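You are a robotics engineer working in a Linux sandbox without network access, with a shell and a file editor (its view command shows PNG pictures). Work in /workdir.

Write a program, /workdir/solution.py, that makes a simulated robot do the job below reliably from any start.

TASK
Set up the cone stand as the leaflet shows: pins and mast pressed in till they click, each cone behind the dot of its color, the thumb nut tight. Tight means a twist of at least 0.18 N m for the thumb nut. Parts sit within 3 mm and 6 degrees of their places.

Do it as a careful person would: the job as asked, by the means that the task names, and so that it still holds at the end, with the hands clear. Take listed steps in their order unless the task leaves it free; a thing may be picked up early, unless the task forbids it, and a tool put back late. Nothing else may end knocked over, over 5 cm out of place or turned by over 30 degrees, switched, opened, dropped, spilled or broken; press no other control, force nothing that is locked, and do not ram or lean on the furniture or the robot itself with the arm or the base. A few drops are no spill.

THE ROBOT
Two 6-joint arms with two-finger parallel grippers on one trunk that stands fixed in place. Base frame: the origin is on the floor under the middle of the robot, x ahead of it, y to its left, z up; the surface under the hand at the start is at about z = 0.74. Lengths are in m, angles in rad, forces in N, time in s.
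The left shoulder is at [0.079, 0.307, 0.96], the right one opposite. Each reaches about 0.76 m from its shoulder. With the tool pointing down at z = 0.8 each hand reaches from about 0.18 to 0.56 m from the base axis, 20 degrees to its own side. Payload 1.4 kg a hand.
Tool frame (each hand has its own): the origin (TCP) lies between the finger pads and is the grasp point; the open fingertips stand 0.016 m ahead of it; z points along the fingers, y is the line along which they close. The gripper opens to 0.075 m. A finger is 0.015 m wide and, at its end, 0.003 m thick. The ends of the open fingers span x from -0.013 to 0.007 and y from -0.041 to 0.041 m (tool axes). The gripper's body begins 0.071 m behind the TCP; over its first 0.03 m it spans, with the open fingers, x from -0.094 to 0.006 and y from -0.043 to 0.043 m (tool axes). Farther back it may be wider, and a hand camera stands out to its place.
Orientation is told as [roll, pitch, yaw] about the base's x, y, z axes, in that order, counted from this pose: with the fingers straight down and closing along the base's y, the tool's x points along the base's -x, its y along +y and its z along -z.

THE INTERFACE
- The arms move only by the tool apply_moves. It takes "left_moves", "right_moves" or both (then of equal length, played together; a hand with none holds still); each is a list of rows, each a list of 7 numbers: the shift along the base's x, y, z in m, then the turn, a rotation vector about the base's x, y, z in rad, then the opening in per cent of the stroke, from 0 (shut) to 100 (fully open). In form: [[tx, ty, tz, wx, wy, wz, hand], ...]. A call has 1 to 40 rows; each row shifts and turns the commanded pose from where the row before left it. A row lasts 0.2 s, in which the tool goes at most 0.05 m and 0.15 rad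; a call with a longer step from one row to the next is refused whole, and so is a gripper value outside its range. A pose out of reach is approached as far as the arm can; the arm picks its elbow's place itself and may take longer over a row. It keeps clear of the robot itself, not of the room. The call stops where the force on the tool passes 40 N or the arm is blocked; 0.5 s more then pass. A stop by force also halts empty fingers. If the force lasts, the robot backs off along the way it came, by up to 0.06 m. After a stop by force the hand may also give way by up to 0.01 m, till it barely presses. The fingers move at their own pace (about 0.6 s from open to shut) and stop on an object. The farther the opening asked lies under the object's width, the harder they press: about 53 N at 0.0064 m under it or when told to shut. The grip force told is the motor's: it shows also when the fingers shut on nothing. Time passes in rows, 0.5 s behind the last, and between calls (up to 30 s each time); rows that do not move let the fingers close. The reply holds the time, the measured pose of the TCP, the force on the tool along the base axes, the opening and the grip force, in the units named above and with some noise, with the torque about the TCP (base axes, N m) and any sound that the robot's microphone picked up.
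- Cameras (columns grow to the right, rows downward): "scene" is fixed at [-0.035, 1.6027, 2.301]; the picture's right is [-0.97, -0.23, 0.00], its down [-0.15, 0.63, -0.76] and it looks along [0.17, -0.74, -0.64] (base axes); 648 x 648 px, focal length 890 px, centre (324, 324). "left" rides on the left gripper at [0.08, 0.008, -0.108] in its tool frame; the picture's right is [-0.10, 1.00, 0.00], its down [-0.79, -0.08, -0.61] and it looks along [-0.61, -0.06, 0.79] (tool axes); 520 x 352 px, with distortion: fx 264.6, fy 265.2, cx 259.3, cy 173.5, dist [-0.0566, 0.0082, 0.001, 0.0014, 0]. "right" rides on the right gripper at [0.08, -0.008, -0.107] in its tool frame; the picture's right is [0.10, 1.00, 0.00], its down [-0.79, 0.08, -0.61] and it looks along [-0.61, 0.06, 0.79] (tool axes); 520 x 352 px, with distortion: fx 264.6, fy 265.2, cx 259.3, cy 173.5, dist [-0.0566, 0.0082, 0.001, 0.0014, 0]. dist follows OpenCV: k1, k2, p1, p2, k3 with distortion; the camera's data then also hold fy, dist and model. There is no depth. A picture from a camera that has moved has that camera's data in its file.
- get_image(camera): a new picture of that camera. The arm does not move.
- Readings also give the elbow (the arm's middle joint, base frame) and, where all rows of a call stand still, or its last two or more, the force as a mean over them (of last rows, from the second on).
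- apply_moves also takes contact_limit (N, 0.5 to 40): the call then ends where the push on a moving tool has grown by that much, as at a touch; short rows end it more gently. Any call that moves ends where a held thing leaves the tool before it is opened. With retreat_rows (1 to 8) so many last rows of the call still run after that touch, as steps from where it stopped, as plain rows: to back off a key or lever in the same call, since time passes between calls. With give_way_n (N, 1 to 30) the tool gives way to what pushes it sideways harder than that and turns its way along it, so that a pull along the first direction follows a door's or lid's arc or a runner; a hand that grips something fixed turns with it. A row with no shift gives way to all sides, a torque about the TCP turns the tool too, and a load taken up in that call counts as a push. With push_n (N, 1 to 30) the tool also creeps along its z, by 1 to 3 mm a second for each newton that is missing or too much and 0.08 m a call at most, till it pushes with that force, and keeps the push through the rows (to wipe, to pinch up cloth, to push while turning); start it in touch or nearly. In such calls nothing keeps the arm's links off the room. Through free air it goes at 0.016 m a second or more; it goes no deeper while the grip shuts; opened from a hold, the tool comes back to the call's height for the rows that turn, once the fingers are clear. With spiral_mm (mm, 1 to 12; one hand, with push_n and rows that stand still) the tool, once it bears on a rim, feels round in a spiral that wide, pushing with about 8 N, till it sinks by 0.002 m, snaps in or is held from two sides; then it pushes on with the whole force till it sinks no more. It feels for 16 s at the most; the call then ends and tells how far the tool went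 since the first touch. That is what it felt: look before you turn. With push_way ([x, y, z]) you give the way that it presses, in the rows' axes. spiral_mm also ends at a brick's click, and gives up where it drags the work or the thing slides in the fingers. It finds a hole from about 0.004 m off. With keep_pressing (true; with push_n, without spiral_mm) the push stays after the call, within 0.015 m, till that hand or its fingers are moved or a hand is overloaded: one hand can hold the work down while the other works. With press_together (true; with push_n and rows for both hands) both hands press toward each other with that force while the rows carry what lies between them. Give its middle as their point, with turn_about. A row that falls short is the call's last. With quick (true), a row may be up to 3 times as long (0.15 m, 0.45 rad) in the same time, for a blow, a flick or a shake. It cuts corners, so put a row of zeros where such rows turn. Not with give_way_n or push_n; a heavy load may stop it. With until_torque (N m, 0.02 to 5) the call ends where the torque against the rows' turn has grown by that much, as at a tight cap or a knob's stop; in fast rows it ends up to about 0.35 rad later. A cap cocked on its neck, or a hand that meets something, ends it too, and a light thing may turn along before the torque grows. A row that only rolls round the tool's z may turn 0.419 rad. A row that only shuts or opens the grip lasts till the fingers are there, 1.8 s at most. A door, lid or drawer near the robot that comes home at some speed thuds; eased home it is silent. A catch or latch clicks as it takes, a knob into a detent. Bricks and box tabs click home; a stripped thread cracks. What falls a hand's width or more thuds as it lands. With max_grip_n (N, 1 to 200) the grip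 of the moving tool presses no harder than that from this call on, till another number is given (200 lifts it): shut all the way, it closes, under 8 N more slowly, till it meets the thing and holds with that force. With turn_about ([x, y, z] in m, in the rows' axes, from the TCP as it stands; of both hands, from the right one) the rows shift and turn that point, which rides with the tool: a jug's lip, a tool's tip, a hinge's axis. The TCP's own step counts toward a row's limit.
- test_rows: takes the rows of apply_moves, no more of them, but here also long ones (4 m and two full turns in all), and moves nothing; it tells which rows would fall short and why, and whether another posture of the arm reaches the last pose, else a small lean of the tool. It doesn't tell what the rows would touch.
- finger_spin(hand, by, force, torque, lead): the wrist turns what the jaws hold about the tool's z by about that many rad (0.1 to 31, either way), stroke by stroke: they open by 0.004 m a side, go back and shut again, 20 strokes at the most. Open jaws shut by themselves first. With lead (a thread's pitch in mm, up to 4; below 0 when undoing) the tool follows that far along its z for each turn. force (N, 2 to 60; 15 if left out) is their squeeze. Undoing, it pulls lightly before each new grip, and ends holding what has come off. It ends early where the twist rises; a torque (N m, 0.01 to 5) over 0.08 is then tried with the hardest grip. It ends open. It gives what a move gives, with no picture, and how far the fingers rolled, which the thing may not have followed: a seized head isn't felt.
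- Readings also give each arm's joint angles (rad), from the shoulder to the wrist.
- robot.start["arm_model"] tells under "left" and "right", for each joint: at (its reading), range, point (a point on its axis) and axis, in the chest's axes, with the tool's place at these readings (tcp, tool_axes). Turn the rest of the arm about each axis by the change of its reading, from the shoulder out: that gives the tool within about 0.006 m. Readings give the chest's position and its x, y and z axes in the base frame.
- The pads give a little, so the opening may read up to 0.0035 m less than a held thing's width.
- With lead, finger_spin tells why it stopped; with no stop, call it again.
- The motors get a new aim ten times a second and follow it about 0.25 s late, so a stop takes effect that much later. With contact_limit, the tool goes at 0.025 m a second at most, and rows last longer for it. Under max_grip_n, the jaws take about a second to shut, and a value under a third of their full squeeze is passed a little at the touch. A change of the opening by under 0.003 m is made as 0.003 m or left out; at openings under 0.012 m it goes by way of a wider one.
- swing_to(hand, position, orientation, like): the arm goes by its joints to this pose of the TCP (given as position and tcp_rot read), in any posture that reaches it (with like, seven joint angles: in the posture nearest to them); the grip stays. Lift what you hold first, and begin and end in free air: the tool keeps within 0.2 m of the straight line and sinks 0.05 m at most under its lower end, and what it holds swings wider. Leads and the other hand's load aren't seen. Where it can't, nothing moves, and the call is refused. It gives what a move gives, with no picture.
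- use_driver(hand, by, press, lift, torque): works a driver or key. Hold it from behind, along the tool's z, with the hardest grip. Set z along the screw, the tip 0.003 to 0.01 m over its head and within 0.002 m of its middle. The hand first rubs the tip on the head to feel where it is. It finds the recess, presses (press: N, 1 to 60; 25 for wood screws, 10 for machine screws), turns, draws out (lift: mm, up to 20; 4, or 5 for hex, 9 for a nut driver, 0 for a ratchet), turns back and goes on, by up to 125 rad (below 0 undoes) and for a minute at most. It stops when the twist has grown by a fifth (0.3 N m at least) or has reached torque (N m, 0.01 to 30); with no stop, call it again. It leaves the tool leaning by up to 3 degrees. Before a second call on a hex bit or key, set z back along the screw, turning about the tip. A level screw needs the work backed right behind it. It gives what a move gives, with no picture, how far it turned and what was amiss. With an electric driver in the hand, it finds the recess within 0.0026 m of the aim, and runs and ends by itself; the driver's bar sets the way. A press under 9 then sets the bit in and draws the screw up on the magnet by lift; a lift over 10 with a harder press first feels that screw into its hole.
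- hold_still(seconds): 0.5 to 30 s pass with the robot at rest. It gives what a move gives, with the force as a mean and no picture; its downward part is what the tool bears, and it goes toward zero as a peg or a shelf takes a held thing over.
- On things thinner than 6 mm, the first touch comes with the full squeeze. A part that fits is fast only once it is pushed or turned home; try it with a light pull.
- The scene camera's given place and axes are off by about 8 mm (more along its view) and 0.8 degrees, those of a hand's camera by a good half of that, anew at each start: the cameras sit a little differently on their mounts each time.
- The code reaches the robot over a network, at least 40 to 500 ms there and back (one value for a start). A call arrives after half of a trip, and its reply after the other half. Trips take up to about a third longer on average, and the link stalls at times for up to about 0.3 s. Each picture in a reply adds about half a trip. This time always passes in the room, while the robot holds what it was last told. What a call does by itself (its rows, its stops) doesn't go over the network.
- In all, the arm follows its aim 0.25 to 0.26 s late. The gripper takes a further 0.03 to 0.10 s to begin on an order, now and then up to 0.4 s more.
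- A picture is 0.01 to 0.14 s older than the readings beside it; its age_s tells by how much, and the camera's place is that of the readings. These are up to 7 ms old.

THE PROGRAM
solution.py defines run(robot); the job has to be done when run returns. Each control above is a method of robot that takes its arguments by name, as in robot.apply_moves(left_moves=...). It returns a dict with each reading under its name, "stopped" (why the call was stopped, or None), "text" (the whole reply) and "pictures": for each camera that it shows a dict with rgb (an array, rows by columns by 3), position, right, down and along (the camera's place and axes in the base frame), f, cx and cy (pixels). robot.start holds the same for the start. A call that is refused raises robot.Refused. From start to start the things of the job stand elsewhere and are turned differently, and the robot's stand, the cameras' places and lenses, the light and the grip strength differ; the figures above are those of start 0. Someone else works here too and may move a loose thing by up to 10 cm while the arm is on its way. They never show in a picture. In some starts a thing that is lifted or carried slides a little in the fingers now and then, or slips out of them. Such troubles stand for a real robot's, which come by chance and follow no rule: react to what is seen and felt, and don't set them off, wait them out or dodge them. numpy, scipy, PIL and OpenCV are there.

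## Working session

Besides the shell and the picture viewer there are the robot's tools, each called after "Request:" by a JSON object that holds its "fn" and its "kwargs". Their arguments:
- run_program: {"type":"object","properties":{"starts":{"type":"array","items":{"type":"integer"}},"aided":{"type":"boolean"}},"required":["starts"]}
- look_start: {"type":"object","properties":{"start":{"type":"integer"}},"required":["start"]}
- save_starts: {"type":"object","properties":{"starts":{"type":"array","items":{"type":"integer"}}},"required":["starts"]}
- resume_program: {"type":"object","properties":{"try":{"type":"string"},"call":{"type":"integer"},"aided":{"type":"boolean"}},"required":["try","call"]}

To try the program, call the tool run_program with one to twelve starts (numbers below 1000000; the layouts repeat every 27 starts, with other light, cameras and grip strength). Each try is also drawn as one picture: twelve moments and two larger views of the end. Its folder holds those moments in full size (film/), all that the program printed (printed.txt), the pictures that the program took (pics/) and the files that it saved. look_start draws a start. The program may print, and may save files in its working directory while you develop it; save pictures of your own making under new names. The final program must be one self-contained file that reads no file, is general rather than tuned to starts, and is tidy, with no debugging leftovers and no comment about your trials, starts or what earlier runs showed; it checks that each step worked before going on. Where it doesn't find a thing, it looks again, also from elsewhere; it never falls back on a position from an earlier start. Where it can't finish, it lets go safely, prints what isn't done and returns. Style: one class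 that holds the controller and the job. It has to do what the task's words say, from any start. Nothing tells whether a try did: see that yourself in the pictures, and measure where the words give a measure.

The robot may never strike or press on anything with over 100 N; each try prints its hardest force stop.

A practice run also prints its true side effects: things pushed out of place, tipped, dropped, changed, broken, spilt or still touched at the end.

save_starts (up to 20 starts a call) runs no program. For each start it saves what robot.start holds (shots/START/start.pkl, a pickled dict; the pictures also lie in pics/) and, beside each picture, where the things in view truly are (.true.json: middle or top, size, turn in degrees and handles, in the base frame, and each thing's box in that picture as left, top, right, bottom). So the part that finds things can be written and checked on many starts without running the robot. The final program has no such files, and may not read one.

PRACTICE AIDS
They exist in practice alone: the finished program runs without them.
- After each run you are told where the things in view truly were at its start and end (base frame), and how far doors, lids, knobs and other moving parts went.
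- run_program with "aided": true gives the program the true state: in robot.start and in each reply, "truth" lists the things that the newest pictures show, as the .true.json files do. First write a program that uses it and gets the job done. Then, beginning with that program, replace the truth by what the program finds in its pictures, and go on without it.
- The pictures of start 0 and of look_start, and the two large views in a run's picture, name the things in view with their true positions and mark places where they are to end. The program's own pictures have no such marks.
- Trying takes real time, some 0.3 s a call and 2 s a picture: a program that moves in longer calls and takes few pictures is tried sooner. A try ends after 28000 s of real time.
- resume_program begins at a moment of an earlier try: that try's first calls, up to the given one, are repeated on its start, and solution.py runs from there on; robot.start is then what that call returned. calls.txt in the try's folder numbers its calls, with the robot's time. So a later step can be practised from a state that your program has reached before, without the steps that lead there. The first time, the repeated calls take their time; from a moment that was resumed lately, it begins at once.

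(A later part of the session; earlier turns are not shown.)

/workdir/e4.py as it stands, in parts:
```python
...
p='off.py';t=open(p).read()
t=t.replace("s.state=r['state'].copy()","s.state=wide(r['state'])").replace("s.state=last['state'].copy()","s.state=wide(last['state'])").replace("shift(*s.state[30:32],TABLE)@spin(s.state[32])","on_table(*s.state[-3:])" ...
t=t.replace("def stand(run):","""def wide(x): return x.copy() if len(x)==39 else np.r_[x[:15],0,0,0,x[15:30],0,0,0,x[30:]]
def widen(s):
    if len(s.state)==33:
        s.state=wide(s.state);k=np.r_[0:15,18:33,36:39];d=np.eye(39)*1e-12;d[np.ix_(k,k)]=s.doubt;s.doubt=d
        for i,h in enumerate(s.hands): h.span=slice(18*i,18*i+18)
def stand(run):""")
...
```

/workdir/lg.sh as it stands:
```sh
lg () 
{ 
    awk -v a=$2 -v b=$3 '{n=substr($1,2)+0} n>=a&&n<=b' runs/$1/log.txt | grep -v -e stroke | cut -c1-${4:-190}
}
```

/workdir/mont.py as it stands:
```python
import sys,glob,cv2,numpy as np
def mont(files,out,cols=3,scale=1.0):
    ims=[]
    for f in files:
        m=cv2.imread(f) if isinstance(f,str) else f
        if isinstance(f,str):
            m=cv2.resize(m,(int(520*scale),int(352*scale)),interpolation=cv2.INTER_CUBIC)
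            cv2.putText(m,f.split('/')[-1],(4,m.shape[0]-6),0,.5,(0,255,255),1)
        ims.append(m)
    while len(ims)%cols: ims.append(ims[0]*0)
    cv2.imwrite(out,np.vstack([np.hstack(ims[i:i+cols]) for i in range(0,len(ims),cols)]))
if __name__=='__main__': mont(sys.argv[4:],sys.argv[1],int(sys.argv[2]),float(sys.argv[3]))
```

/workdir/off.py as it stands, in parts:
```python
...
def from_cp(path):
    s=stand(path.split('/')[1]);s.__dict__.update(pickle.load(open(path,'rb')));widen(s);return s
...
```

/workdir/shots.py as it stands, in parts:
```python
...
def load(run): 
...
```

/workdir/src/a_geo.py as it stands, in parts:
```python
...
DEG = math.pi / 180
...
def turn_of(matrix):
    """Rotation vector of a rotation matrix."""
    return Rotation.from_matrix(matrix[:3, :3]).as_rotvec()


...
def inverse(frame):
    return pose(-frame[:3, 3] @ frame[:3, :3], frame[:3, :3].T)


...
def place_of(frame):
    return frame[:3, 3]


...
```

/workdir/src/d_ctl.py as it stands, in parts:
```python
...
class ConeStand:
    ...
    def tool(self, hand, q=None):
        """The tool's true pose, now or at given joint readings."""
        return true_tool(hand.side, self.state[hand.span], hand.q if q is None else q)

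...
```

View /workdir/runs/027_start14/film.png

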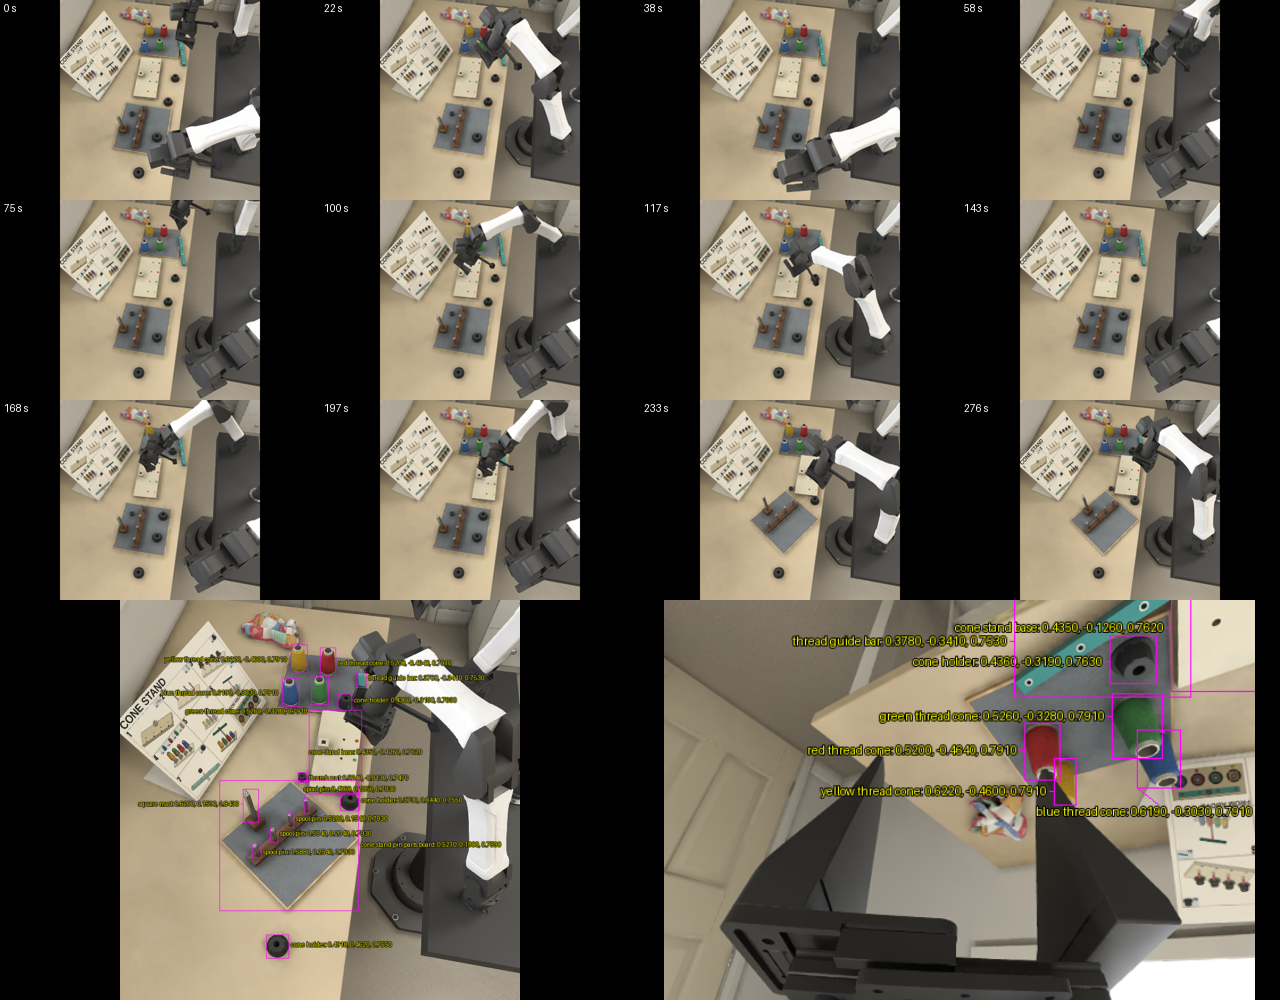

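```bash
cd /workdir && cat shots.py | head -30; cat > t27.py <<'E'
from off import *
import re
for run in sorted(glob.glob('runs/027_*')):
    L=pickle.load(open(run+'/log.pkl','rb'));s=from_cp(glob.glob(run+'/cp_01*')[0])
    l=next(l for l in open(run+'/log.txt') if 'GRASP mast' in l);n0=int(l[1:].split()[0])
    n=next(int(l[1:].split()[0]) for l in open(run+'/log.txt') if 'measure mast' in l)
    shots=[r for r in L['shots'] if n0<r['n']<=n];s.state=shots[-1]['state'];h=s.hands[shots[-1]['hand']=='right']
    print(run[5:],l.split('GRASP')[1][:70].strip())
    ref=None
    for k,name,d in L['calls']:
        if shots[-2]['n']-1<=k<=n and name!='get_image':
            q=np.delete(d[h.name+'_joint angles'],2);t=s.tool(h,q)
            if ref is None: ref=t;grip=inverse(t)@[p for p in shots[-1]['parts'] if p['kind']=='mast'][0]['frame'];foot=(t@[p for p in shots[-1]['parts'] if p['kind']=='mast'][0]['grip'])
            g=[p for p in shots[-1]['parts'] if p['kind']=='mast'][0]['grip']
            print('   ',k,'tcp',(place_of(t)-place_of(ref))*1000,'rot',turn_of(t@inverse(ref))/DEG,'foot',(place_of(t@g)-place_of(foot))*1000,'F',np.array(d[h.name+'_ft_force']))
    for r in shots[-2:]:
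        print('    truth',r['n'],[(t['name'][:16],t['centre'],t['tilt']) for t in r['truth'] if 'mast' in t['name'] or 'pin parts' in t['name']])
E
python3 t27.py
```

```text
import sys,pickle,cv2,numpy as np
from mont import mont
class Lazy(dict):
    def __missing__(s,k):
        if k!='rgb': raise KeyError(k)
        return cv2.imread(s['path'])[...,::-1].copy()
def load(run): 
    L=pickle.load(open(f'runs/{run}/log.pkl','rb'))
    for s in L['shots']:
        if 'png' in s: s['rgb']=cv2.imdecode(s['png'],1)
    import glob,os
    fs=sorted([f for f in glob.glob(f'runs/{run}/pics/*.png') if not os.path.basename(f).startswith('000')],key=lambda f:int(os.path.basename(f).split('_')[0]))
    fs+=[None]*len(L['shots'])
    L['shots']=[Lazy(s,run=run,path=f) for s,f in zip(L['shots'],fs)]
    return L
if __name__=='__main__':
    L=load(sys.argv[1])['shots'];sel=eval('np.r_['+sys.argv[2]+']') if len(sys.argv)>2 else range(len(L))
    cols=int(sys.argv[3]) if len(sys.argv)>3 else 3;sc=float(sys.argv[4]) if len(sys.argv)>4 else 1
    crop=eval(sys.argv[5]) if len(sys.argv)>5 else None
    ims=[]
    for i in sel:
        if i>=len(L): break
        s=L[i];m=s['rgb'][...,::-1]
        if crop: m=m[crop[1]:crop[3],crop[0]:crop[2]]
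        m=cv2.resize(m,None,fx=sc,fy=sc,interpolation=cv2.INTER_CUBIC);cv2.putText(m,f"{i} c{s['n']} {s['hand'][0]} {s['tag']}",(4,m.shape[0]-6),0,.5,(0,255,255),1);ims.append(m)
    mont(ims,'v/a.png',cols);print(len(L))
027_start0 mast  left az 0 lean 43 follow 1 roll 0 ease 0.64 [506.8 269.5 747.7]
    91 tcp [0. 0. 0.] rot [0. 0. 0.] foot [0. 0. 0.] F [-6.7  0.  -0.3]
    93 tcp [2.1 1.  2.7] rot [ 0.2 -0.1 -0.6] foot [2.5 1.4 2.7] F [-2.9  0.1  0.3]
    94 tcp [2.2 1.2 2.6] rot [-0.1 -0.1 -0.7] foot [2.5 1.  2.6] F [-1.9 -1.  -0.1]
    95 tcp [-0.5  1.7 34.3] rot [-0.2  1.2 -0.7] foot [-3.5  1.4 34.4] F [ 1.7 -0.8 -4.3]
    truth 92 [('square mast', [0.509, 0.27, 0.843], 0)]
    truth 96 [('square mast', [0.505, 0.271, 0.874], 1)]
027_start1 mast  left az 0 lean 49 follow 1 roll 0 ease 0.42 [571.9 204.8 748.7]
    92 tcp [0. 0. 0.] rot [0. 0. 0.] foot [0. 0. 0.] F [-8.7  2.7 -0.3]
    94 tcp [-3.9 -2.4 -1.5] rot [ 0.3 -0.2  2.9] foot [-3.5 -1.5 -1.4] F [1.9 0.2 0.8]
    95 tcp [-3.9 -2.8 -1.6] rot [ 0.4 -0.1  2.6] foot [-3.8 -1.7 -1.6] F [1.2 2.  0.7]
    96 tcp [-17.7  -2.4   6.1] rot [0.9 5.  2.5] foot [-30.   -0.3   6.2] F [  4.5  -0.2 -10. ]
    truth 93 [('square mast', [0.577, 0.205, 0.843], 0)]
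    truth 97 [('square mast', [0.559, 0.207, 0.849], 2)]
027_start10 mast  left az 0 lean 25 follow 1 roll 0 ease 0.87 [482.1 360.4 742.6]
    71 tcp [0. 0. 0.] rot [0. 0. 0.] foot [0. 0. 0.] F [-3.6  0.6  0.6]
    73 tcp [1.7 1.1 3. ] rot [ 0.4 -0.2  4.4] foot [2.2 1.9 3. ] F [-0.6  0.  -1.5]
    74 tcp [1.2 0.9 3.3] rot [ 0.3 -0.1  4.6] foot [1.3 1.5 3.3] F [2.3 1.4 0.8]
    75 tcp [-0.2  0.5 38.4] rot [0.2 1.  4.7] foot [-2.8  0.9 38.4] F [ 0.6 -0.1 -4. ]
    truth 72 [('square mast', [0.483, 0.358, 0.843], 0)]
    truth 76 [('square mast', [0.48, 0.357, 0.878], 1)]
027_start12 mast  left az 0 lean 31 follow 1 roll 0 ease 0.79 [572.6 355.4 746.2]
    108 tcp [0. 0. 0.] rot [0. 0. 0.] foot [0. 0. 0.] F [-9.6 -1.  -1. ]
    110 tcp [-3.7 -0.8 -4.3] rot [-0.1  0.5  0.7] foot [-5.  -1.  -4.3] F [ 6.1  1.6 -0.3]
    111 tcp [-3.7  0.4 -3.5] rot [-0.2  0.2  0.9] foot [-4.3 -0.1 -3.5] F [ 5.4  0.2 -1.2]
    112 tcp [-3.8  0.4 -1.3] rot [-0.2 -0.   0.9] foot [-3.7 -0.  -1.3] F [ 8.4  1.5 -0.6]
    113 tcp [-12.6   0.7  20.4] rot [0.1 3.2 0.5] foot [-20.3   0.8  20.6] F [ 9.4  1.2 -6.1]
    truth 109 [('square mast', [0.576, 0.357, 0.843], 0)]
    truth 114 [('square mast', [0.566, 0.358, 0.864], 1)]
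027_start14 mast  left az 0 lean 49 follow 1 roll 0 ease 0.57 [614.3 263.4 748.8]
    136 tcp [0. 0. 0.] rot [0. 0. 0.] foot [0. 0. 0.] F [-7.2  2.9  0.3]
    138 tcp [-1.8 -1.4 -3.4] rot [-0.2  0.2  9.2] foot [-2.3 -1.5 -3.4] F [-7.1  1.7 -0.1]
    139 tcp [-1.8 -0.1 -3.1] rot [0.1 0.1 9.5] foot [-2.3  0.6 -3.1] F [-5.8  2.  -0.1]
    140 tcp [-13.2  -3.3   5.7] rot [-0.   4.8  8.9] foot [-25.   -3.9   6. ] F [-1.8  2.1 -8.8]
    truth 137 [('square mast', [0.616, 0.265, 0.843], 0)]
    truth 141 [('square mast', [0.602, 0.261, 0.849], 2)]
027_start16 mast  left az 0 lean 25 follow 1 roll 0 ease 0.87 [512.9 364.7 747.9]
    71 tcp [0. 0. 0.] rot [0. 0. 0.] foot [0. 0. 0.] F [-7.3  0.  -1.8]
    73 tcp [ 0.6  1.3 -2.1] rot [-0.3  0.5  3.5] foot [-0.8  0.6 -2.1] F [-6.1 -0.4 -1. ]
    74 tcp [ 1.6  1.8 -1.4] rot [-0.2  0.3  3.5] foot [ 0.8  1.4 -1.4] F [-5.1 -0.5  0.6]
    75 tcp [ 0.5  1.9 33.3] rot [-0.1  1.   3.6] foot [-1.9  1.6 33.3] F [-0.3 -0.5 -5. ]
    truth 72 [('square mast', [0.516, 0.365, 0.843], 0)]
    truth 76 [('square mast', [0.513, 0.365, 0.876], 1)]
027_start2 mast  left az 0 lean 18 follow 1 roll 0 ease 0.96 [513.9 409.9 744.3]
    71 tcp [0. 0. 0.] rot [0. 0. 0.] foot [0. 0. 0.] F [1.1 1.  3.2]
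    73 tcp [ 1.4 -0.8 -1.2] rot [-0.3  0.7  0.2] foot [-0.2 -1.4 -1.2] F [-2.7 -0.8 -0.3]
    74 tcp [ 1.7 -0.6 -0.7] rot [0.1 0.7 0.3] foot [-0.  -0.4 -0.7] F [-5.2 -0.2 -0.1]
    75 tcp [ 0.8 -1.3 34.3] rot [-0.1  1.3  0.4] foot [-2.3 -1.6 34.3] F [ 3.5  1.6 -3.3]
    truth 72 [('square mast', [0.516, 0.415, 0.843], 0)]
    truth 76 [('square mast', [0.514, 0.415, 0.876], 1)]
027_start20 mast  left az 0 lean 37 follow 1 roll 0 ease 0.72 [613.1 315.7 746. ]
    114 tcp [0. 0. 0.] rot [0. 0. 0.] foot [0. 0. 0.] F [-4.4  2.3 -0.1]
    116 tcp [-4.8 -2.   0.6] rot [-0.2 -0.2  3.2] foot [-4.4 -2.2  0.6] F [13.3  0.7  0.5]
    117 tcp [-9.2 -2.7 -0.1] rot [-0.1  0.7  3.2] foot [-11.   -2.8  -0.1] F [ 8.4  0.4 -0.8]
    118 tcp [-12.   -2.8   0.1] rot [0.4 0.9 2.8] foot [-14.3  -1.7   0.1] F [6.7 1.4 0.4]
    119 tcp [-25.   -3.1  13.9] rot [0.8 5.1 2.6] foot [-37.4  -1.4  14.1] F [-10.5   2.  -10.8]
    truth 115 [('square mast', [0.616, 0.315, 0.843], 0)]
    truth 120 [('square mast', [0.6, 0.317, 0.856], 2)]
027_start7 mast  left az 0 lean 49 follow 1 roll 0 ease 0.45 [512.2 216.  747.8]
    89 tcp [0. 0. 0.] rot [0. 0. 0.] foot [0. 0. 0.] F [-5.9  1.4  0. ]
    91 tcp [5.4 3.4 3.5] rot [ 0.4 -0.1 -1.2] foot [5.8 4.3 3.5] F [-4.4  0.1 -0.1]
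    92 tcp [6.1 2.6 4. ] rot [ 0.2 -0.3 -1.3] foot [6.9 3.  4. ] F [-5.3 -0.4 -0.4]
    93 tcp [ 3.5  3.9 37.2] rot [ 0.4  0.9 -1.4] foot [ 1.3  5.  37.2] F [-1.1 -0.6 -4.6]
    truth 90 [('square mast', [0.516, 0.215, 0.843], 0)]
    truth 94 [('square mast', [0.512, 0.217, 0.876], 1)]
027_start8 mast  left az 0 lean 18 follow 1 roll 0 ease 0.90 [514.7 362.4 748.3]
    87 tcp [0. 0. 0.] rot [0. 0. 0.] foot [0. 0. 0.] F [-4.2  0.3  1.6]
    89 tcp [ 1.4 -1.4 -3.9] rot [-0.1  0.7  0.6] foot [-0.4 -1.6 -3.9] F [-7.  -0.6 -1.1]
    90 tcp [4.6 2.  0.1] rot [0.  0.4 0.9] foot [3.7 2.  0.1] F [-6.  -1.8 -2. ]
    91 tcp [ 4.6  1.4 -0.4] rot [0.1 0.4 0.8] foot [ 3.7  1.7 -0.4] F [-3.4 -0.7  0.4]
    92 tcp [ 2.7  2.4 38.1] rot [0.  0.8 0.6] foot [ 0.7  2.4 38.1] F [-3.3 -1.8 -3.7]
    truth 88 [('square mast', [0.516, 0.365, 0.843], 0), ('cone stand pin p', [0.416, 0.335, 0.759], 0)]
    truth 93 [('square mast', [0.513, 0.365, 0.88], 1), ('cone stand pin p', [0.416, 0.335, 0.759], 0)]
```

```bash
cd /workdir && . lg.sh; df -h . | tail -1; lg 027_start0 200 310 170 | grep -v wide
```

```text
/dev/vda        252G  2.3G   79G   3% /
[202 t337] confirm bar [0.92, 0.87] [ 0.1  0.1 -1.   0.3  0.2 -0.6]
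[202 t337]   placed True ERR [1. 1. 0.] tilt 0.0/0
[202 t337] checkpoint 04_nut call 202 cpu 35
[202 t337] GRASP nut  left az 0 lean 38 follow 1 roll 0 ease 0.69 [509.1 169.8 744.1] yaw -89.8 tilt 3.0
[206 t347]   fit sight nut 0.95 d [-0.6 -2.  -1.8] z 742.3 tilt 1.3
[208 t349]   fit sight nut 0.96 d [-0.5 -6.2 -0.8] z 741.5 tilt 1.2
[210 t350]   fit sight nut 0.97 d [0.3 5.5 2.3] z 743.8 tilt 0.6
[213 t354]   shut 24.4
[215 t356] measure nut [1.0] marks 86/90 grip [ 2.4 -0.8  1.5 -0.5 -0.8 -0.2]
[215 t356] DELIVER nut bar [456.1 -81.5 939. ] yaw -0.4 tilt 0.0
[217 t362]   lookouts [array([  -4.8, -244.7,   59.7])]
[220 t368] measure nut [0.95] marks 606/673 grip [-3.4  0.3  1.  -0.8  0.8  0.7]
[220 t368]     at [-3.   2.3 43.9] ERR [ 3.2 -0.7 -0.6] tilt 1.2/1
[226 t376] measure nut [0.9] marks 623/697 grip [-0.4 -1.1 -0.4  0.9  0.5  0.1]
[226 t376]     at [-1.5  0.4 13.2] ERR [ 2.5  0.2 -0.3] tilt 1.3/2
[231 t383] measure nut [0.88] marks 629/703 grip [-0.8  0.7  0.2  0.4  0.2 -0.3]
[231 t383]     at [ 0.1  0.8 15.6] ERR [2.1 0.7 0.1] tilt 0.5/1
[232 t385]   press 0 w0.0 aim 7.6 at [1.  0.6 9.8] rot [ 0.2 -0.2 -0. ] F [ 4.9 -5.7  2.8]
[233 t386]   press 0 w0.0 aim 3.5 at [ 1.6 -0.6  5.7] rot [ 0.  -0.5  0. ] F [ 1.4 -1.6  2.8]
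[235 t386] measure nut [0.92] marks 623/700 grip [-0.8  0.2  0.  -0.2  1.1 -1.8]
[235 t386]     at [1.1 0.2 5.7] ERR [ 1.2  1.1 -0.8] tilt 0.6/0
[239 t389] confirm nut [0.96, 0.68] [ 0.3  0.   0.  -0.   0.5 -0.2]
[239 t389]   placed False ERR [-0.   1.  -0.8] tilt 0.0/0
[239 t389] checkpoint 05_nut call 239 cpu 40
[239 t389] REFIT nut
[239 t389] GRASP nut  right az 30 lean 26 follow 1 roll 0 ease 0.32 [456.3 -81.5 944.7] yaw -0.4 tilt 0.0
[243 t400]   fit sight nut 0.90 d [ 3.7 -0.1 -2.7] z 942.0 tilt 0.2
[245 t402]   fit sight nut 0.77 d [ 4.   0.5 -3.3] z 938.7 tilt 0.6
[247 t404]   fit sight nut 0.74 d [-1.4  1.   2.3] z 941.0 tilt 1.7
[250 t408]   shut 24.1
[252 t412]     swing -1->60 h 1.9 Tz -0.09 lag -0.002 open 38.1 [0.9 2.  1. ]
[253 t413]     swing 60->60 h 1.9 Tz -0.10 lag -0.000 open 38.1 [ 0.2 -1.4 -0.2]
[254 t415]     swing 60->20 h 1.9 Tz 0.06 lag 0.005 open 38.1 [ 1.4  0.8 -1.3]
[255 t417]     swing 20->-20 h 1.9 Tz 0.11 lag 0.002 open 38.1 [-0.2  0.1  0.6]
[256 t419]     swing -20->-60 h 1.9 Tz 0.04 lag 0.008 open 38.1 [ 1.3 -0.1  1.3]
[258 t425]     swing -60->60 h 1.9 Tz -0.06 lag -0.004 open 38.1 [ 0.2 -0.   0.8]
[260 t429]     swing 60->20 h 1.8 Tz 0.10 lag 0.008 open 24.9 [1.5 1.6 1.6]
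[261 t431]     swing 20->-20 h 1.7 Tz 0.11 lag 0.003 open 24.9 [2.6 0.1 1. ]
[262 t433]     swing -20->-60 h 1.6 Tz 0.06 lag 0.002 open 24.9 [ 2.8 -1.4  1.6]
[264 t439]     swing -60->60 h 1.6 Tz -0.06 lag 0.001 open 38.1 [-0.8  1.5  0.9]
[266 t443]     swing 60->20 h 1.5 Tz 0.12 lag 0.009 open 24.1 [1.8 1.5 1.4]
[267 t445]     swing 20->-20 h 1.4 Tz 0.11 lag 0.009 open 24.1 [ 2.3 -0.2  1.1]
[268 t448]     swing -20->-60 h 1.2 Tz 0.10 lag 0.009 open 24.1 [ 3.2 -2.5  1.4]
[270 t453]     swing -60->60 h 1.2 Tz -0.06 lag -0.001 open 38.1 [-0.1 -0.2 -1.1]
[272 t457]     swing 60->20 h 1.1 Tz 0.12 lag 0.007 open 24.9 [1.2 0.4 0.3]
[273 t459]     swing 20->-20 h 1.0 Tz 0.08 lag 0.009 open 24.9 [ 1.4 -1.  -0.2]
[274 t462]     swing -20->-60 h 0.9 Tz 0.05 lag 0.007 open 24.9 [ 1.7 -1.7 -0.7]
[276 t467]     swing -60->60 h 0.9 Tz -0.08 lag 0.001 open 37.8 [ 1.2 -0.1  0.3]
[278 t472]     swing 60->20 h 0.8 Tz 0.13 lag 0.006 open 24.9 [1.3 1.2 1.2]
[279 t474]     swing 20->-20 h 0.7 Tz 0.12 lag 0.009 open 24.9 [ 1.9 -0.4  1.2]
[280 t476]     swing -20->-60 h 0.6 Tz 0.12 lag 0.011 open 24.9 [ 1.9 -2.3  1.2]
[282 t482]     swing -60->60 h 0.6 Tz -0.04 lag -0.002 open 38.1 [ 0.4 -1.4  1.2]
[284 t486]     swing 60->20 h 0.5 Tz 0.09 lag 0.010 open 24.4 [1.2 0.7 1.4]
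[285 t488]     swing 20->-20 h 0.4 Tz 0.13 lag 0.011 open 24.4 [ 1.5 -1.4  0.9]
[286 t490]     swing -20->-60 h 0.2 Tz 0.14 lag 0.013 open 24.4 [ 1.1 -1.8  0.6]
[288 t496]     swing -60->60 h 0.2 Tz -0.03 lag -0.002 open 38.4 [ 0.4 -0.7  0.3]
[290 t500]     swing 60->20 h 0.1 Tz 0.08 lag 0.012 open 24.9 [1.1 0.7 1.3]
[291 t502]     swing 20->-20 h 0.0 Tz 0.08 lag 0.014 open 24.9 [1.7 0.3 1.2]
[292 t504]     swing -20->-60 h 0.0 Tz 0.09 lag 0.013 open 24.9 [ 1.6 -1.5  0.5]
[294 t510]     swing -60->60 h 0.0 Tz -0.03 lag 0.002 open 37.8 [-0.6  1.5 -1.2]
[296 t514]     swing 60->20 h 0.0 Tz 0.42 lag 0.035 open 25.2 [ 1.3  1.6 -0.2]
[300 t516] confirm nut [0.8] [ 2.1 -1.2  4.8  0.3 -0.1 -0.1]
[300 t516]   placed True ERR [-0.   1.  -3.5] tilt 0.0/0
[300 t516] checkpoint 06_end call 300 cpu 41
```

```bash
cd /workdir && . lg.sh; lg 027_start2 185 310 170 | grep -v wide | cut -c1-110
```

```text
[188 t333] measure nut [0.81] marks 741/823 grip [ 1.3 -5.9  3.1 -1.5  0.4 -0.2]
[188 t333]     at [-6.1  2.9 17.2] ERR [ 0.6 -0.4 -0.3] tilt 1.8/2
[191 t337] measure nut [0.81] marks 733/812 grip [ 0.5 -0.5 -0.4 -0.3  0.3 -1. ]
[191 t337]     at [-0.2 -0.1 15. ] ERR [-0.5 -0.6  0.5] tilt 0.3/4
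[192 t339]   press 0 w0.0 aim 7.0 at [-0.7 -0.5  8.8] rot [ 0.2  0.  -0.3] F [ 3.  -2.   1.3]
[193 t340]   press 0 w0.0 aim 3.5 at [0.1 0.1 3.9] rot [ 0.1  0.  -0.1] F [ 2.3 -1.9  3.6]
[195 t340] measure nut [0.54] marks 738/816 grip [ 0.3  1.6  1.1 -0.  -0.7 -0.9]
[195 t340]     at [ 1.2 -1.1  5.1] ERR [ 1.1 -1.4 -1.4] tilt 0.7/0
[198 t351]     swing -128->-75 h 5.1 Tz -0.05 lag -0.004 open 37.7 [-0.5 -0.1 -0.3]
[199 t353]     swing -75->-115 h 5.1 Tz 0.11 lag 0.006 open 37.7 [0.1 0.5 0.7]
[200 t356]     swing -115->-155 h 5.1 Tz 0.08 lag 0.006 open 37.7 [-0.3  0.2 -1.3]
[201 t358]     swing -155->-195 h 5.1 Tz 0.01 lag 0.003 open 37.7 [ 1.  -0.2 -0.3]
[203 t363]     swing -195->-75 h 5.1 Tz -0.08 lag 0.000 open 37.7 [-0.2  0.2 -0.2]
[205 t368]     swing -75->-115 h 5.0 Tz 0.07 lag 0.002 open 24.1 [ 1.4 -1.   1. ]
[206 t370]     swing -115->-155 h 4.8 Tz 0.10 lag 0.007 open 24.1 [-0.5 -0.4  0. ]
[207 t373]     swing -155->-195 h 4.7 Tz 0.08 lag 0.007 open 24.1 [-0.3 -0.   0.5]
[209 t378]     swing -195->-75 h 4.7 Tz -0.08 lag 0.001 open 38.1 [ 0.4 -0.2 -0.6]
[211 t385]     swing -75->-195 h 4.4 Tz 0.05 lag 0.015 open 24.8 [-0.1  0.6  0.4]
[213 t391]     swing -195->-75 h 4.4 Tz -0.06 lag -0.004 open 37.7 [ 0.2 -0.4  1. ]
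[215 t397]     swing -75->-195 h 4.1 Tz 0.07 lag 0.011 open 25.2 [-0.   1.2  1.2]
[217 t403]     swing -195->-75 h 4.1 Tz -0.01 lag 0.001 open 38.1 [ 0.5 -0.3 -0.4]
[219 t410]     swing -75->-195 h 3.7 Tz 0.10 lag 0.012 open 24.1 [-0.6  0.5  0.2]
[221 t416]     swing -195->-75 h 3.7 Tz -0.04 lag 0.002 open 38.1 [-0.3  0.3  0.7]
[223 t422]     swing -75->-195 h 3.4 Tz 0.06 lag 0.019 open 24.5 [-0.5  0.5  1.5]
[225 t428]     swing -195->-75 h 3.4 Tz -0.06 lag -0.000 open 38.4 [-0.3 -0.2 -0.3]
[227 t435]     swing -75->-195 h 3.1 Tz 0.06 lag 0.008 open 25.2 [-0.3  1.5 -0.2]
[229 t440]     swing -195->-75 h 3.1 Tz -0.05 lag 0.002 open 38.1 [-0.1  0.8 -1. ]
[231 t447]     swing -75->-195 h 2.7 Tz 0.02 lag 0.011 open 24.1 [-0.4  0.3 -0.7]
[233 t453]     swing -195->-75 h 2.7 Tz -0.04 lag 0.001 open 38.4 [ 0.3 -0.1 -0. ]
[235 t459]     swing -75->-195 h 2.4 Tz 0.12 lag 0.010 open 24.1 [-0.5  0.1  0.3]
[237 t465]     swing -195->-75 h 2.4 Tz -0.11 lag -0.000 open 38.1 [0.  0.6 1.2]
[239 t472]     swing -75->-195 h 2.1 Tz 0.08 lag 0.013 open 25.2 [0.4 1.3 0.8]
[241 t477]     swing -195->-75 h 2.1 Tz -0.05 lag -0.002 open 38.1 [-0.2 -0.7 -0.7]
[243 t482]     swing -75->-115 h 2.0 Tz 0.12 lag 0.006 open 24.5 [ 0.4 -0.6  0.1]
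[244 t484]     swing -115->-155 h 1.8 Tz 0.06 lag 0.010 open 24.5 [-0.7  0.8 -0.8]
[245 t486]     swing -155->-195 h 1.7 Tz 0.11 lag 0.010 open 24.5 [ 0.4  2.  -0.3]
[247 t492]     swing -195->-75 h 1.7 Tz -0.08 lag 0.002 open 38.4 [-0.3 -0.4  0.1]
[249 t496]     swing -75->-115 h 1.6 Tz 0.04 lag 0.011 open 24.1 [ 0.7 -0.5  0.8]
[250 t498]     swing -115->-155 h 1.5 Tz 0.07 lag 0.013 open 24.1 [-1.4 -0.1 -0.4]
[251 t501]     swing -155->-195 h 1.4 Tz 0.10 lag 0.018 open 24.1 [0.1 1.7 0.4]
[253 t506]     swing -195->-75 h 1.4 Tz -0.07 lag -0.001 open 38.4 [-0.3 -0.7 -0.2]
[255 t511]     swing -75->-115 h 1.3 Tz 0.07 lag 0.005 open 25.2 [0.  0.2 1.3]
[256 t513]     swing -115->-155 h 1.2 Tz 0.11 lag 0.009 open 25.2 [-0.8  0.6  0.9]
[257 t515]     swing -155->-195 h 1.1 Tz 0.08 lag 0.010 open 25.2 [0.1 1.3 0.7]
[259 t521]     swing -195->-75 h 1.1 Tz -0.10 lag 0.002 open 38.1 [-0.   0.7  0.1]
[261 t525]     swing -75->-115 h 1.0 Tz 0.13 lag 0.008 open 24.5 [ 0.4 -0.2  1. ]
[262 t528]     swing -115->-155 h 0.8 Tz 0.08 lag 0.007 open 24.5 [-1.1 -0.1  0.6]
[263 t530]     swing -155->-195 h 0.7 Tz 0.07 lag 0.008 open 24.5 [0.3 1.4 1.2]
[265 t536]     swing -195->-75 h 0.7 Tz -0.06 lag 0.002 open 37.7 [ 1.  -0.2  0.5]
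[267 t540]     swing -75->-115 h 0.6 Tz 0.11 lag 0.016 open 24.1 [ 1.4 -0.9  1.6]
[268 t542]     swing -115->-155 h 0.5 Tz 0.08 lag 0.014 open 24.1 [-0.5 -1.   0.5]
[269 t544]     swing -155->-195 h 0.4 Tz 0.09 lag 0.017 open 24.1 [-0.4 -0.1  1.1]
[271 t550]     swing -195->-75 h 0.4 Tz -0.04 lag -0.004 open 38.1 [-0.1  0.2 -0.4]
[273 t554]     swing -75->-115 h 0.3 Tz 0.10 lag 0.008 open 25.2 [ 1.  -1.1  1. ]
[274 t557]     swing -115->-155 h 0.2 Tz 0.11 lag 0.015 open 25.2 [-0.3  0.1 -0.7]
[275 t559]     swing -155->-195 h 0.1 Tz 0.11 lag 0.013 open 25.2 [-0.2  0.8 -0.1]
[277 t565]     swing -195->-75 h 0.1 Tz -0.04 lag 0.006 open 38.1 [-0.5 -0.2  0.3]
[279 t569]     swing -75->-115 h 0.0 Tz 0.10 lag 0.003 open 24.8 [0.4 0.  2.4]
[280 t571]     swing -115->-155 h 0.0 Tz 0.08 lag 0.007 open 24.8 [-1.   0.8  0.5]
[281 t574]     swing -155->-195 h 0.0 Tz 0.08 lag 0.008 open 24.8 [0.6 2.3 1.1]
[283 t579]     swing -195->-75 h 0.0 Tz -0.04 lag -0.002 open 37.7 [ 0.1 -0.4  1. ]
[285 t583]     swing -75->-115 h 0.0 Tz 0.07 lag 0.008 open 24.1 [ 0.4 -0.3  1.5]
[286 t586]     swing -115->-155 h 0.0 Tz 0.07 lag 0.009 open 23.8 [-0.8  0.5  0.2]
[287 t588]     swing -155->-195 h 0.0 Tz 0.08 lag 0.022 open 23.8 [-0.2  1.5  0.6]
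[290 t596]     swing -195->-75 h 0.0 Tz -0.04 lag -0.000 open 37.7 [-0.1 -0.3 -0.1]
[292 t600]     swing -75->-115 h 0.0 Tz 0.06 lag 0.009 open 24.8 [ 0.5 -0.1  0.5]
[293 t602]     swing -115->-155 h 0.0 Tz 0.05 lag 0.013 open 24.8 [-0.7  0.7 -0.6]
[294 t604]     swing -155->-195 h 0.0 Tz 0.10 lag 0.014 open 24.8 [-0.3  1.2  0.1]
[296 t610]     swing -195->-75 h 0.0 Tz -0.01 lag 0.002 open 37.7 [ 1.2  1.5 -0.5]
[298 t614]     swing -75->-115 h 0.0 Tz 0.42 lag 0.037 open 25.2 [ 2.5 -0.4  1.1]
[302 t617] confirm nut [0.71] [ 0.5 -0.1  0.2 -0.1  0.8 -1. ]
[302 t617]   placed True ERR [ 0.7  0.2 -0.5] tilt 0.0/0
[302 t617] checkpoint 04_end call 302 cpu 43
```

```bash
cd /workdir && . lg.sh; lg 027_start16 65 240 150 | grep -v -e wide -e "fit sight" | sed 's/ F \[.*//' 
```

```text
[65 t136] base [429.1  12.9 740. ] yaw 0.1 tilt 0.0 ['yellow', 'green', 'red', 'blue']
[65 t136]   base  [429.1  12.9 740. ] yaw 0.1 tilt 0.0
[65 t136]   socket  [472.1  13.  761. ] yaw 0.1 tilt 0.0
[65 t136]   rack  [432.9 334.8 747.9] yaw -0.1 tilt 0.2
[65 t136]   block  [512.9 364.7 747.9] yaw -0.1 tilt 0.2
[65 t136]   pin  [433.  424.9 751.6] yaw -0.1 tilt 0.2
[65 t136]   pin  [432.9 364.9 751.8] yaw -0.1 tilt 0.2
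[65 t136]   pin  [432.8 304.9 752. ] yaw -0.1 tilt 0.2
[65 t136]   pin  [432.7 244.9 752.2] yaw -0.1 tilt 0.2
[65 t136]   mast  [512.9 364.7 747.9] yaw -0.1 tilt 0.2
[65 t136]   cone yellow [ 513.5 -370.9  747. ] yaw -89.3 tilt 0.7
[65 t136]   cone green [ 434.7 -220.1  745.4] yaw -89.7 tilt 0.5
[65 t136]   cone red [ 414.  -353.7  747.3] yaw -89.3 tilt 0.6
[65 t136]   cone blue [ 522.4 -267.7  747.1] yaw -90.2 tilt 0.5
[65 t136]   bar  [ 259.3 -174.2  740.9] yaw -0.6 tilt 1.3
[65 t136]   holder  [355.3 514.  745. ] yaw -90.2 tilt 1.1
[65 t136]   holder  [558.7 184.6 743. ] yaw -90.6 tilt 10.8
[65 t136]   holder  [232.7  81.9 741.8] yaw -89.7 tilt 0.4
[65 t136]   holder  [611.3 405.2 743.6] yaw -89.9 tilt 1.1
[65 t136]   nut  [512.3 264.3 744. ] yaw -90.1 tilt 2.3
[65 t136] checkpoint 01_mast call 65 cpu 13
[65 t136] GRASP mast  left az 0 lean 25 follow 1 roll 0 ease 0.87 [512.9 364.7 747.9] yaw -0.1 tilt 0.2
[74 t152]   shut 11.2
[76 t154] measure mast [0.96] marks 0/0 grip [-3.   0.6  0.7  0.4  0.6  0.2]
[76 t154] DELIVER mast base [472.1  13.  761. ] yaw 0.1 tilt 0.0
[78 t159]   lookouts [array([-231. , -175.4,  135.2]), array([  36.4, -287.7,  135.2])]
[83 t169] measure mast [0.89, 0.73, 0.88] marks 445/470 grip [-3.9 -0.2  1.1 -0.2 -1.1 -0. ]
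[83 t169]     at [-3.3 -0.5 62.2] ERR [ 0.1 -0.3  1.1] tilt 1.0/1
[90 t183] measure mast [0.77, 0.92, 0.46] marks 423/442 grip [-1.5 -0.5 -1.2 -0.1  0.1  0. ]
[90 t183]     at [-0.6 -0.3 23.8] ERR [-0.6 -0.3  0.8] tilt 0.0/0
[91 t187]   press 0 w0.0 aim 15.8 at [-0.6  0.3 15.7] rot [-0.   0.1  0.2]
[92 t189]   press 0 w0.0 aim 2.0 at [-1.5 -2.   2.2] rot [-0.  -0.  -0.1]
[96 t194] measure mast [0.95, 0.8, 0.86] marks 420/437 grip [ 1.7  0.9  2.  -0.1 -0.   0.3]
[96 t194]     at [-0.4 -0.2  3.6] ERR [-0.4 -0.3  2.6] tilt 0.1/0
[96 t194]   softness 5.1
[97 t198]   press 14 w0.0 aim 0.0 at [1.6 0.9 4. ] rot [-0.2 -0.3  0.2]
[98 t201]   press 20 w0.0 aim 0.0 at [-0.2 -0.5  3. ] rot [-0.  -0.  -0.3]
[99 t204]   press 25 w0.0 aim 0.0 at [1.  0.8 2.6] rot [-0.2 -0.1  0.4]
[103 t207] confirm mast [0.91, 0.85] [-0.4 -0.   0.2  0.1 -0.   3.9]
[103 t207]   placed False ERR [0.  0.  1.6] tilt 0.0/0
[103 t207] checkpoint 02_mast call 103 cpu 20
[103 t207] REFIT mast
[103 t207] GRASP mast  left az 0 lean 25 follow 1 roll 0 ease 0.10 [472.4  13.2 763.6] yaw 0.2 tilt 0.0
[114 t226]   shut 11.5
[115 t229]   press 14 w0.0 aim -0.0 at [-0.  -0.6 -0.3] rot [-0.3 -0.2 -0.7]
[116 t231]   press 20 w0.0 aim -0.0 at [-1.8 -0.7 -1.7] rot [ 0.1  0.2 -0.6]
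[117 t234]   press 25 w0.0 aim -0.0 at [ 0.3  0.9 -0.6] rot [ 0.   0.1 -0.3]
[118 t237]   press 30 w0.0 aim -0.0 at [-0.4 -0.9 -0.1] rot [ 0.  -0.1 -0.6]
[119 t240]    >> stopped in row 8 (left hand): the arm was blocked; the commanded pose is now the measured one
[119 t240]   press 35 w0.0 aim -0.0 at [-0.4  0.7 -2.3] rot [ 0.2  0.1 -0.8]
[120 t242]    >> stopped in row 7 (left hand): the arm was blocked; the commanded pose is now the measured one
[120 t242]   press 40 w0.0 aim -0.0 at [-2.7 -0.6 -2.7] rot [ 0.5  0.5 -1.1]
[121 t244]    >> stopped in row 7 (left hand): the arm was blocked; the commanded pose is now the measured one
[121 t244]   press 45 w0.0 aim -0.0 at [-1.6  0.2 -2.6] rot [ 0.5  0.3 -1.2]
[122 t245]   lookouts [array([  36.4, -287.7,  135.2]), array([-341.7,  -43.2,  160.6])]
[127 t258] measure mast [0.82, 0.63, 0.93] marks 474/486 grip [ 0.9  0.8  3.2 -0.2 -0.5 -0. ]
[127 t258]     at [-0.5 -0.1  1.7] ERR [-0.9 -0.2  0.7] tilt 0.3/0
[131 t264] confirm mast [0.78, 0.7] [-0.6 -0.   0.9  0.1 -0.1  3.3]
[131 t264]   placed False ERR [0.  0.  0.7] tilt 0.0/0
[131 t264] checkpoint 03_mast call 131 cpu 24
[131 t264] REFIT mast
[131 t264] GRASP mast  left az 0 lean 25 follow 1 roll 0 ease 0.10 [472.6  13.1 762.7] yaw 0.2 tilt 0.0
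[142 t283]   shut 11.5
[143 t285]   press 14 w0.0 aim -0.0 at [ 6.7 -1.3  0.5] rot [-0.2 -0.7 -0.2]
[144 t288]   press 20 w0.0 aim -0.0 at [ 7.2 -1.6  0.4] rot [-0.5 -0.9 -0.2]
[145 t290]   press 25 w0.0 aim -0.0 at [ 6.6 -1.9  0.1] rot [-0.3 -0.7 -0.3]
[146 t293]   press 30 w0.0 aim -0.0 at [ 7.  -1.5 -0.9] rot [-0.5 -0.9 -0.2]
[147 t296]    >> stopped in row 9 (left hand): the arm was blocked; the commanded pose is now the measured one
[147 t296]   press 35 w0.0 aim -0.0 at [ 5.7 -0.4 -1.5] rot [ 0.4 -0.2 -0.7]
[148 t298]    >> stopped in row 8 (left hand): the arm was blocked; the commanded pose is now the measured one
[148 t298]   press 40 w0.0 aim -0.0 at [ 4.7  0.1 -2.7] rot [ 0.5 -0.1 -1. ]
[149 t300]    >> heard: snap | stopped in row 7 (left hand): the arm was blocked; the commanded pose is now the measured one
[149 t300]   press 45 w0.0 aim -0.0 at [ 5.3 -0.3 -3.8] rot [ 0.3 -0.3 -1. ]
[153 t304] confirm mast [0.87] [ 0.2 -0.  -0.4  0.1  1.4 -1.7]
[153 t304]   placed True ERR [0. 0. 0.] tilt 0.0/0
[153 t304] checkpoint 04_bar call 153 cpu 25
[153 t304] GRASP bar  left az 270 lean 40 follow 1 roll 0 ease 0.63 [ 259.3 -174.2  740.9] yaw -0.6 tilt 1.3
[163 t322]   shut 21.7
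[165 t324] measure bar [0.86] marks 0/0 grip [ 0.2  1.   1.1  0.  -0.4 -0. ]
[165 t324] DELIVER bar mast [472.6  13.1 923. ] yaw 0.2 tilt 0.0
[167 t331]   lookouts [array([ -59.5, -261.7,  119.8]), array([-287.7,  -36.3,   80.8])]
[172 t342] measure bar [0.97, 0.89, 0.85] marks 254/323 grip [ 0.3  0.3 -0.   0.2  0.4 -0.1]
[172 t342]     at [-5.2 10.  65.8] ERR [-0.3  0.  -0.2] tilt 1.2/2
[180 t359] measure bar [0.95, 0.82, 0.84] marks 251/299 grip [-0.3  0.2 -0.  -0.  -1.2 -0. ]
[180 t359]     at [-6.8  4.8 27.7] ERR [ 0.1 -0.3 -0.3] tilt 0.7/0
[188 t375] measure bar [0.86, 0.94, 0.87] marks 257/302 grip [-0.5 -0.2 -1.  -0.   0.2 -0. ]
[188 t375]     at [-3.2  0.7 23.3] ERR [-0.1 -0.4 -0.7] tilt 1.1/2
[194 t387] measure bar [0.91, 0.84, 0.86] marks 262/309 grip [-0.  -0.3  0.1  0.  -0.2 -0. ]
[194 t387]     at [ 0.  -0.4 27.5] ERR [ 0.1 -0.4 -0.5] tilt 0.2/1
[195 t390]   press 0 w0.0 aim 19.5 at [-0.1 -0.3 17.2] rot [0.3 0.4 0. ]
[196 t391]   press 0 w0.0 aim -3.0 at [ 0.8 -0.7  6.4] rot [-0.4 -0.1  0. ]
[197 t393]   press 2 w0.8 aim -3.0 at [-0.5 -2.2  5.2] rot [-0.3 -0.2 -0.1]
[198 t395]   press 3 w1.6 aim -3.0 at [0.8 0.3 4.7] rot [-0.1 -0.   0.2]
[199 t397]   press 4 w2.4 aim -3.0 at [-0.1 -1.8  4.2] rot [ 0.1 -0.2  0.4]
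[203 t403] measure bar [0.83, 0.88, 0.91] marks 232/277 grip [ 1.2  1.4  2.4 -0.2  0.   0.2]
[203 t403]     at [ 0.9 -0.3  6.3] ERR [-0.1 -0.3 -0.7] tilt 0.2/1
[204 t406]   press 0 w0.0 aim -3.0 at [1.3 0.1 7.4] rot [-0.6 -0.1  0.7]
[205 t408]   press 2 w0.8 aim -3.0 at [ 0.7 -0.7  7.2] rot [-0.4 -0.4  0.4]
[206 t410]   press 3 w1.6 aim -3.0 at [ 1.  -0.4  6.5] rot [ 0.  -0.3  0.3]
[207 t412]   press 4 w2.4 aim -3.0 at [ 1.1 -0.8  7.1] rot [-1.   0.4  0.4]
[211 t418] measure bar [0.9, 0.84, 0.88] marks 233/278 grip [-0.4  0.5 -0.3  0.1  0.   0.1]
[211 t418]     at [ 0.8 -0.2  6.6] ERR [-0.2 -0.1 -0.4] tilt 1.0/1
[212 t420]   press 0 w0.0 aim -3.0 at [ 0.8 -0.3  7.6] rot [-0.9  0.3  0.4]
[213 t423]   press 2 w0.8 aim -3.0 at [ 0.4 -0.9  7.1] rot [-0.6  0.1  0.3]
[214 t425]   press 3 w1.6 aim -3.0 at [ 0.1 -0.7  6.1] rot [-0.3  0.   0.3]
[215 t427]   press 4 w2.4 aim -3.0 at [0.6 0.4 5.9] rot [ 0.2 -0.3  0.5]
[219 t432] measure bar [0.85, 0.92, 0.9] marks 237/279 grip [ 0.5 -0.9  0.8 -0.1 -0.1 -0. ]
[219 t432]     at [ 0.6 -0.3  6.5] ERR [-0.4 -0.3 -0.5] tilt 0.3/0
[224 t442] measure bar [0.92, 0.85, 0.88] marks 257/320 grip [-0.8 -0.7 -3.5  0.2  0.2 -0.2]
[224 t442]     at [-0.3 -0.7 26. ] ERR [0.8 0.3 1. ] tilt 0.5/1
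[230 t454] measure bar [0.86, 0.89, 0.87] marks 260/317 grip [-0.5 -0.2 -0.9  0.  -0.  -0. ]
[230 t454]     at [ 0.2  0.3 29.5] ERR [ 0.2  0.3 -0.5] tilt 0.0/1
[231 t457]   press 0 w0.0 aim 21.5 at [ 2.4 -0.5 23.9] rot [-0.4 -0.3 -0.2]
[232 t458]   press 0 w0.0 aim 15.9 at [ 2.3 -0.9 18.7] rot [ 0.1 -0.3  0.1]
[233 t460]   press 0 w0.0 aim -3.0 at [ 2.3 -2.1 17.7] rot [-1.7 -0.6 -0. ]
[234 t462]   press 2 w0.8 aim -3.0 at [ 2.4 -1.7 17. ] rot [-1.1 -0.9  0.1]
[235 t464]   press 3 w1.6 aim -3.0 at [ 2.3 -1.6 16. ] rot [-1.  -0.6  0.3]
[236 t466]   press 4 w2.4 aim -3.0 at [ 2.7 -0.9 16.2] rot [-0.8 -0.7  0.4]
[240 t472] measure bar [0.95, 0.57, 0.89] marks 248/297 grip [ 0.9  1.2  2.6 -0.4  0.6  0.1]
[240 t472]     at [ 4.2  0.4 18.8] ERR [ 0.1 -0.4 -1.2] tilt 1.2/1
```

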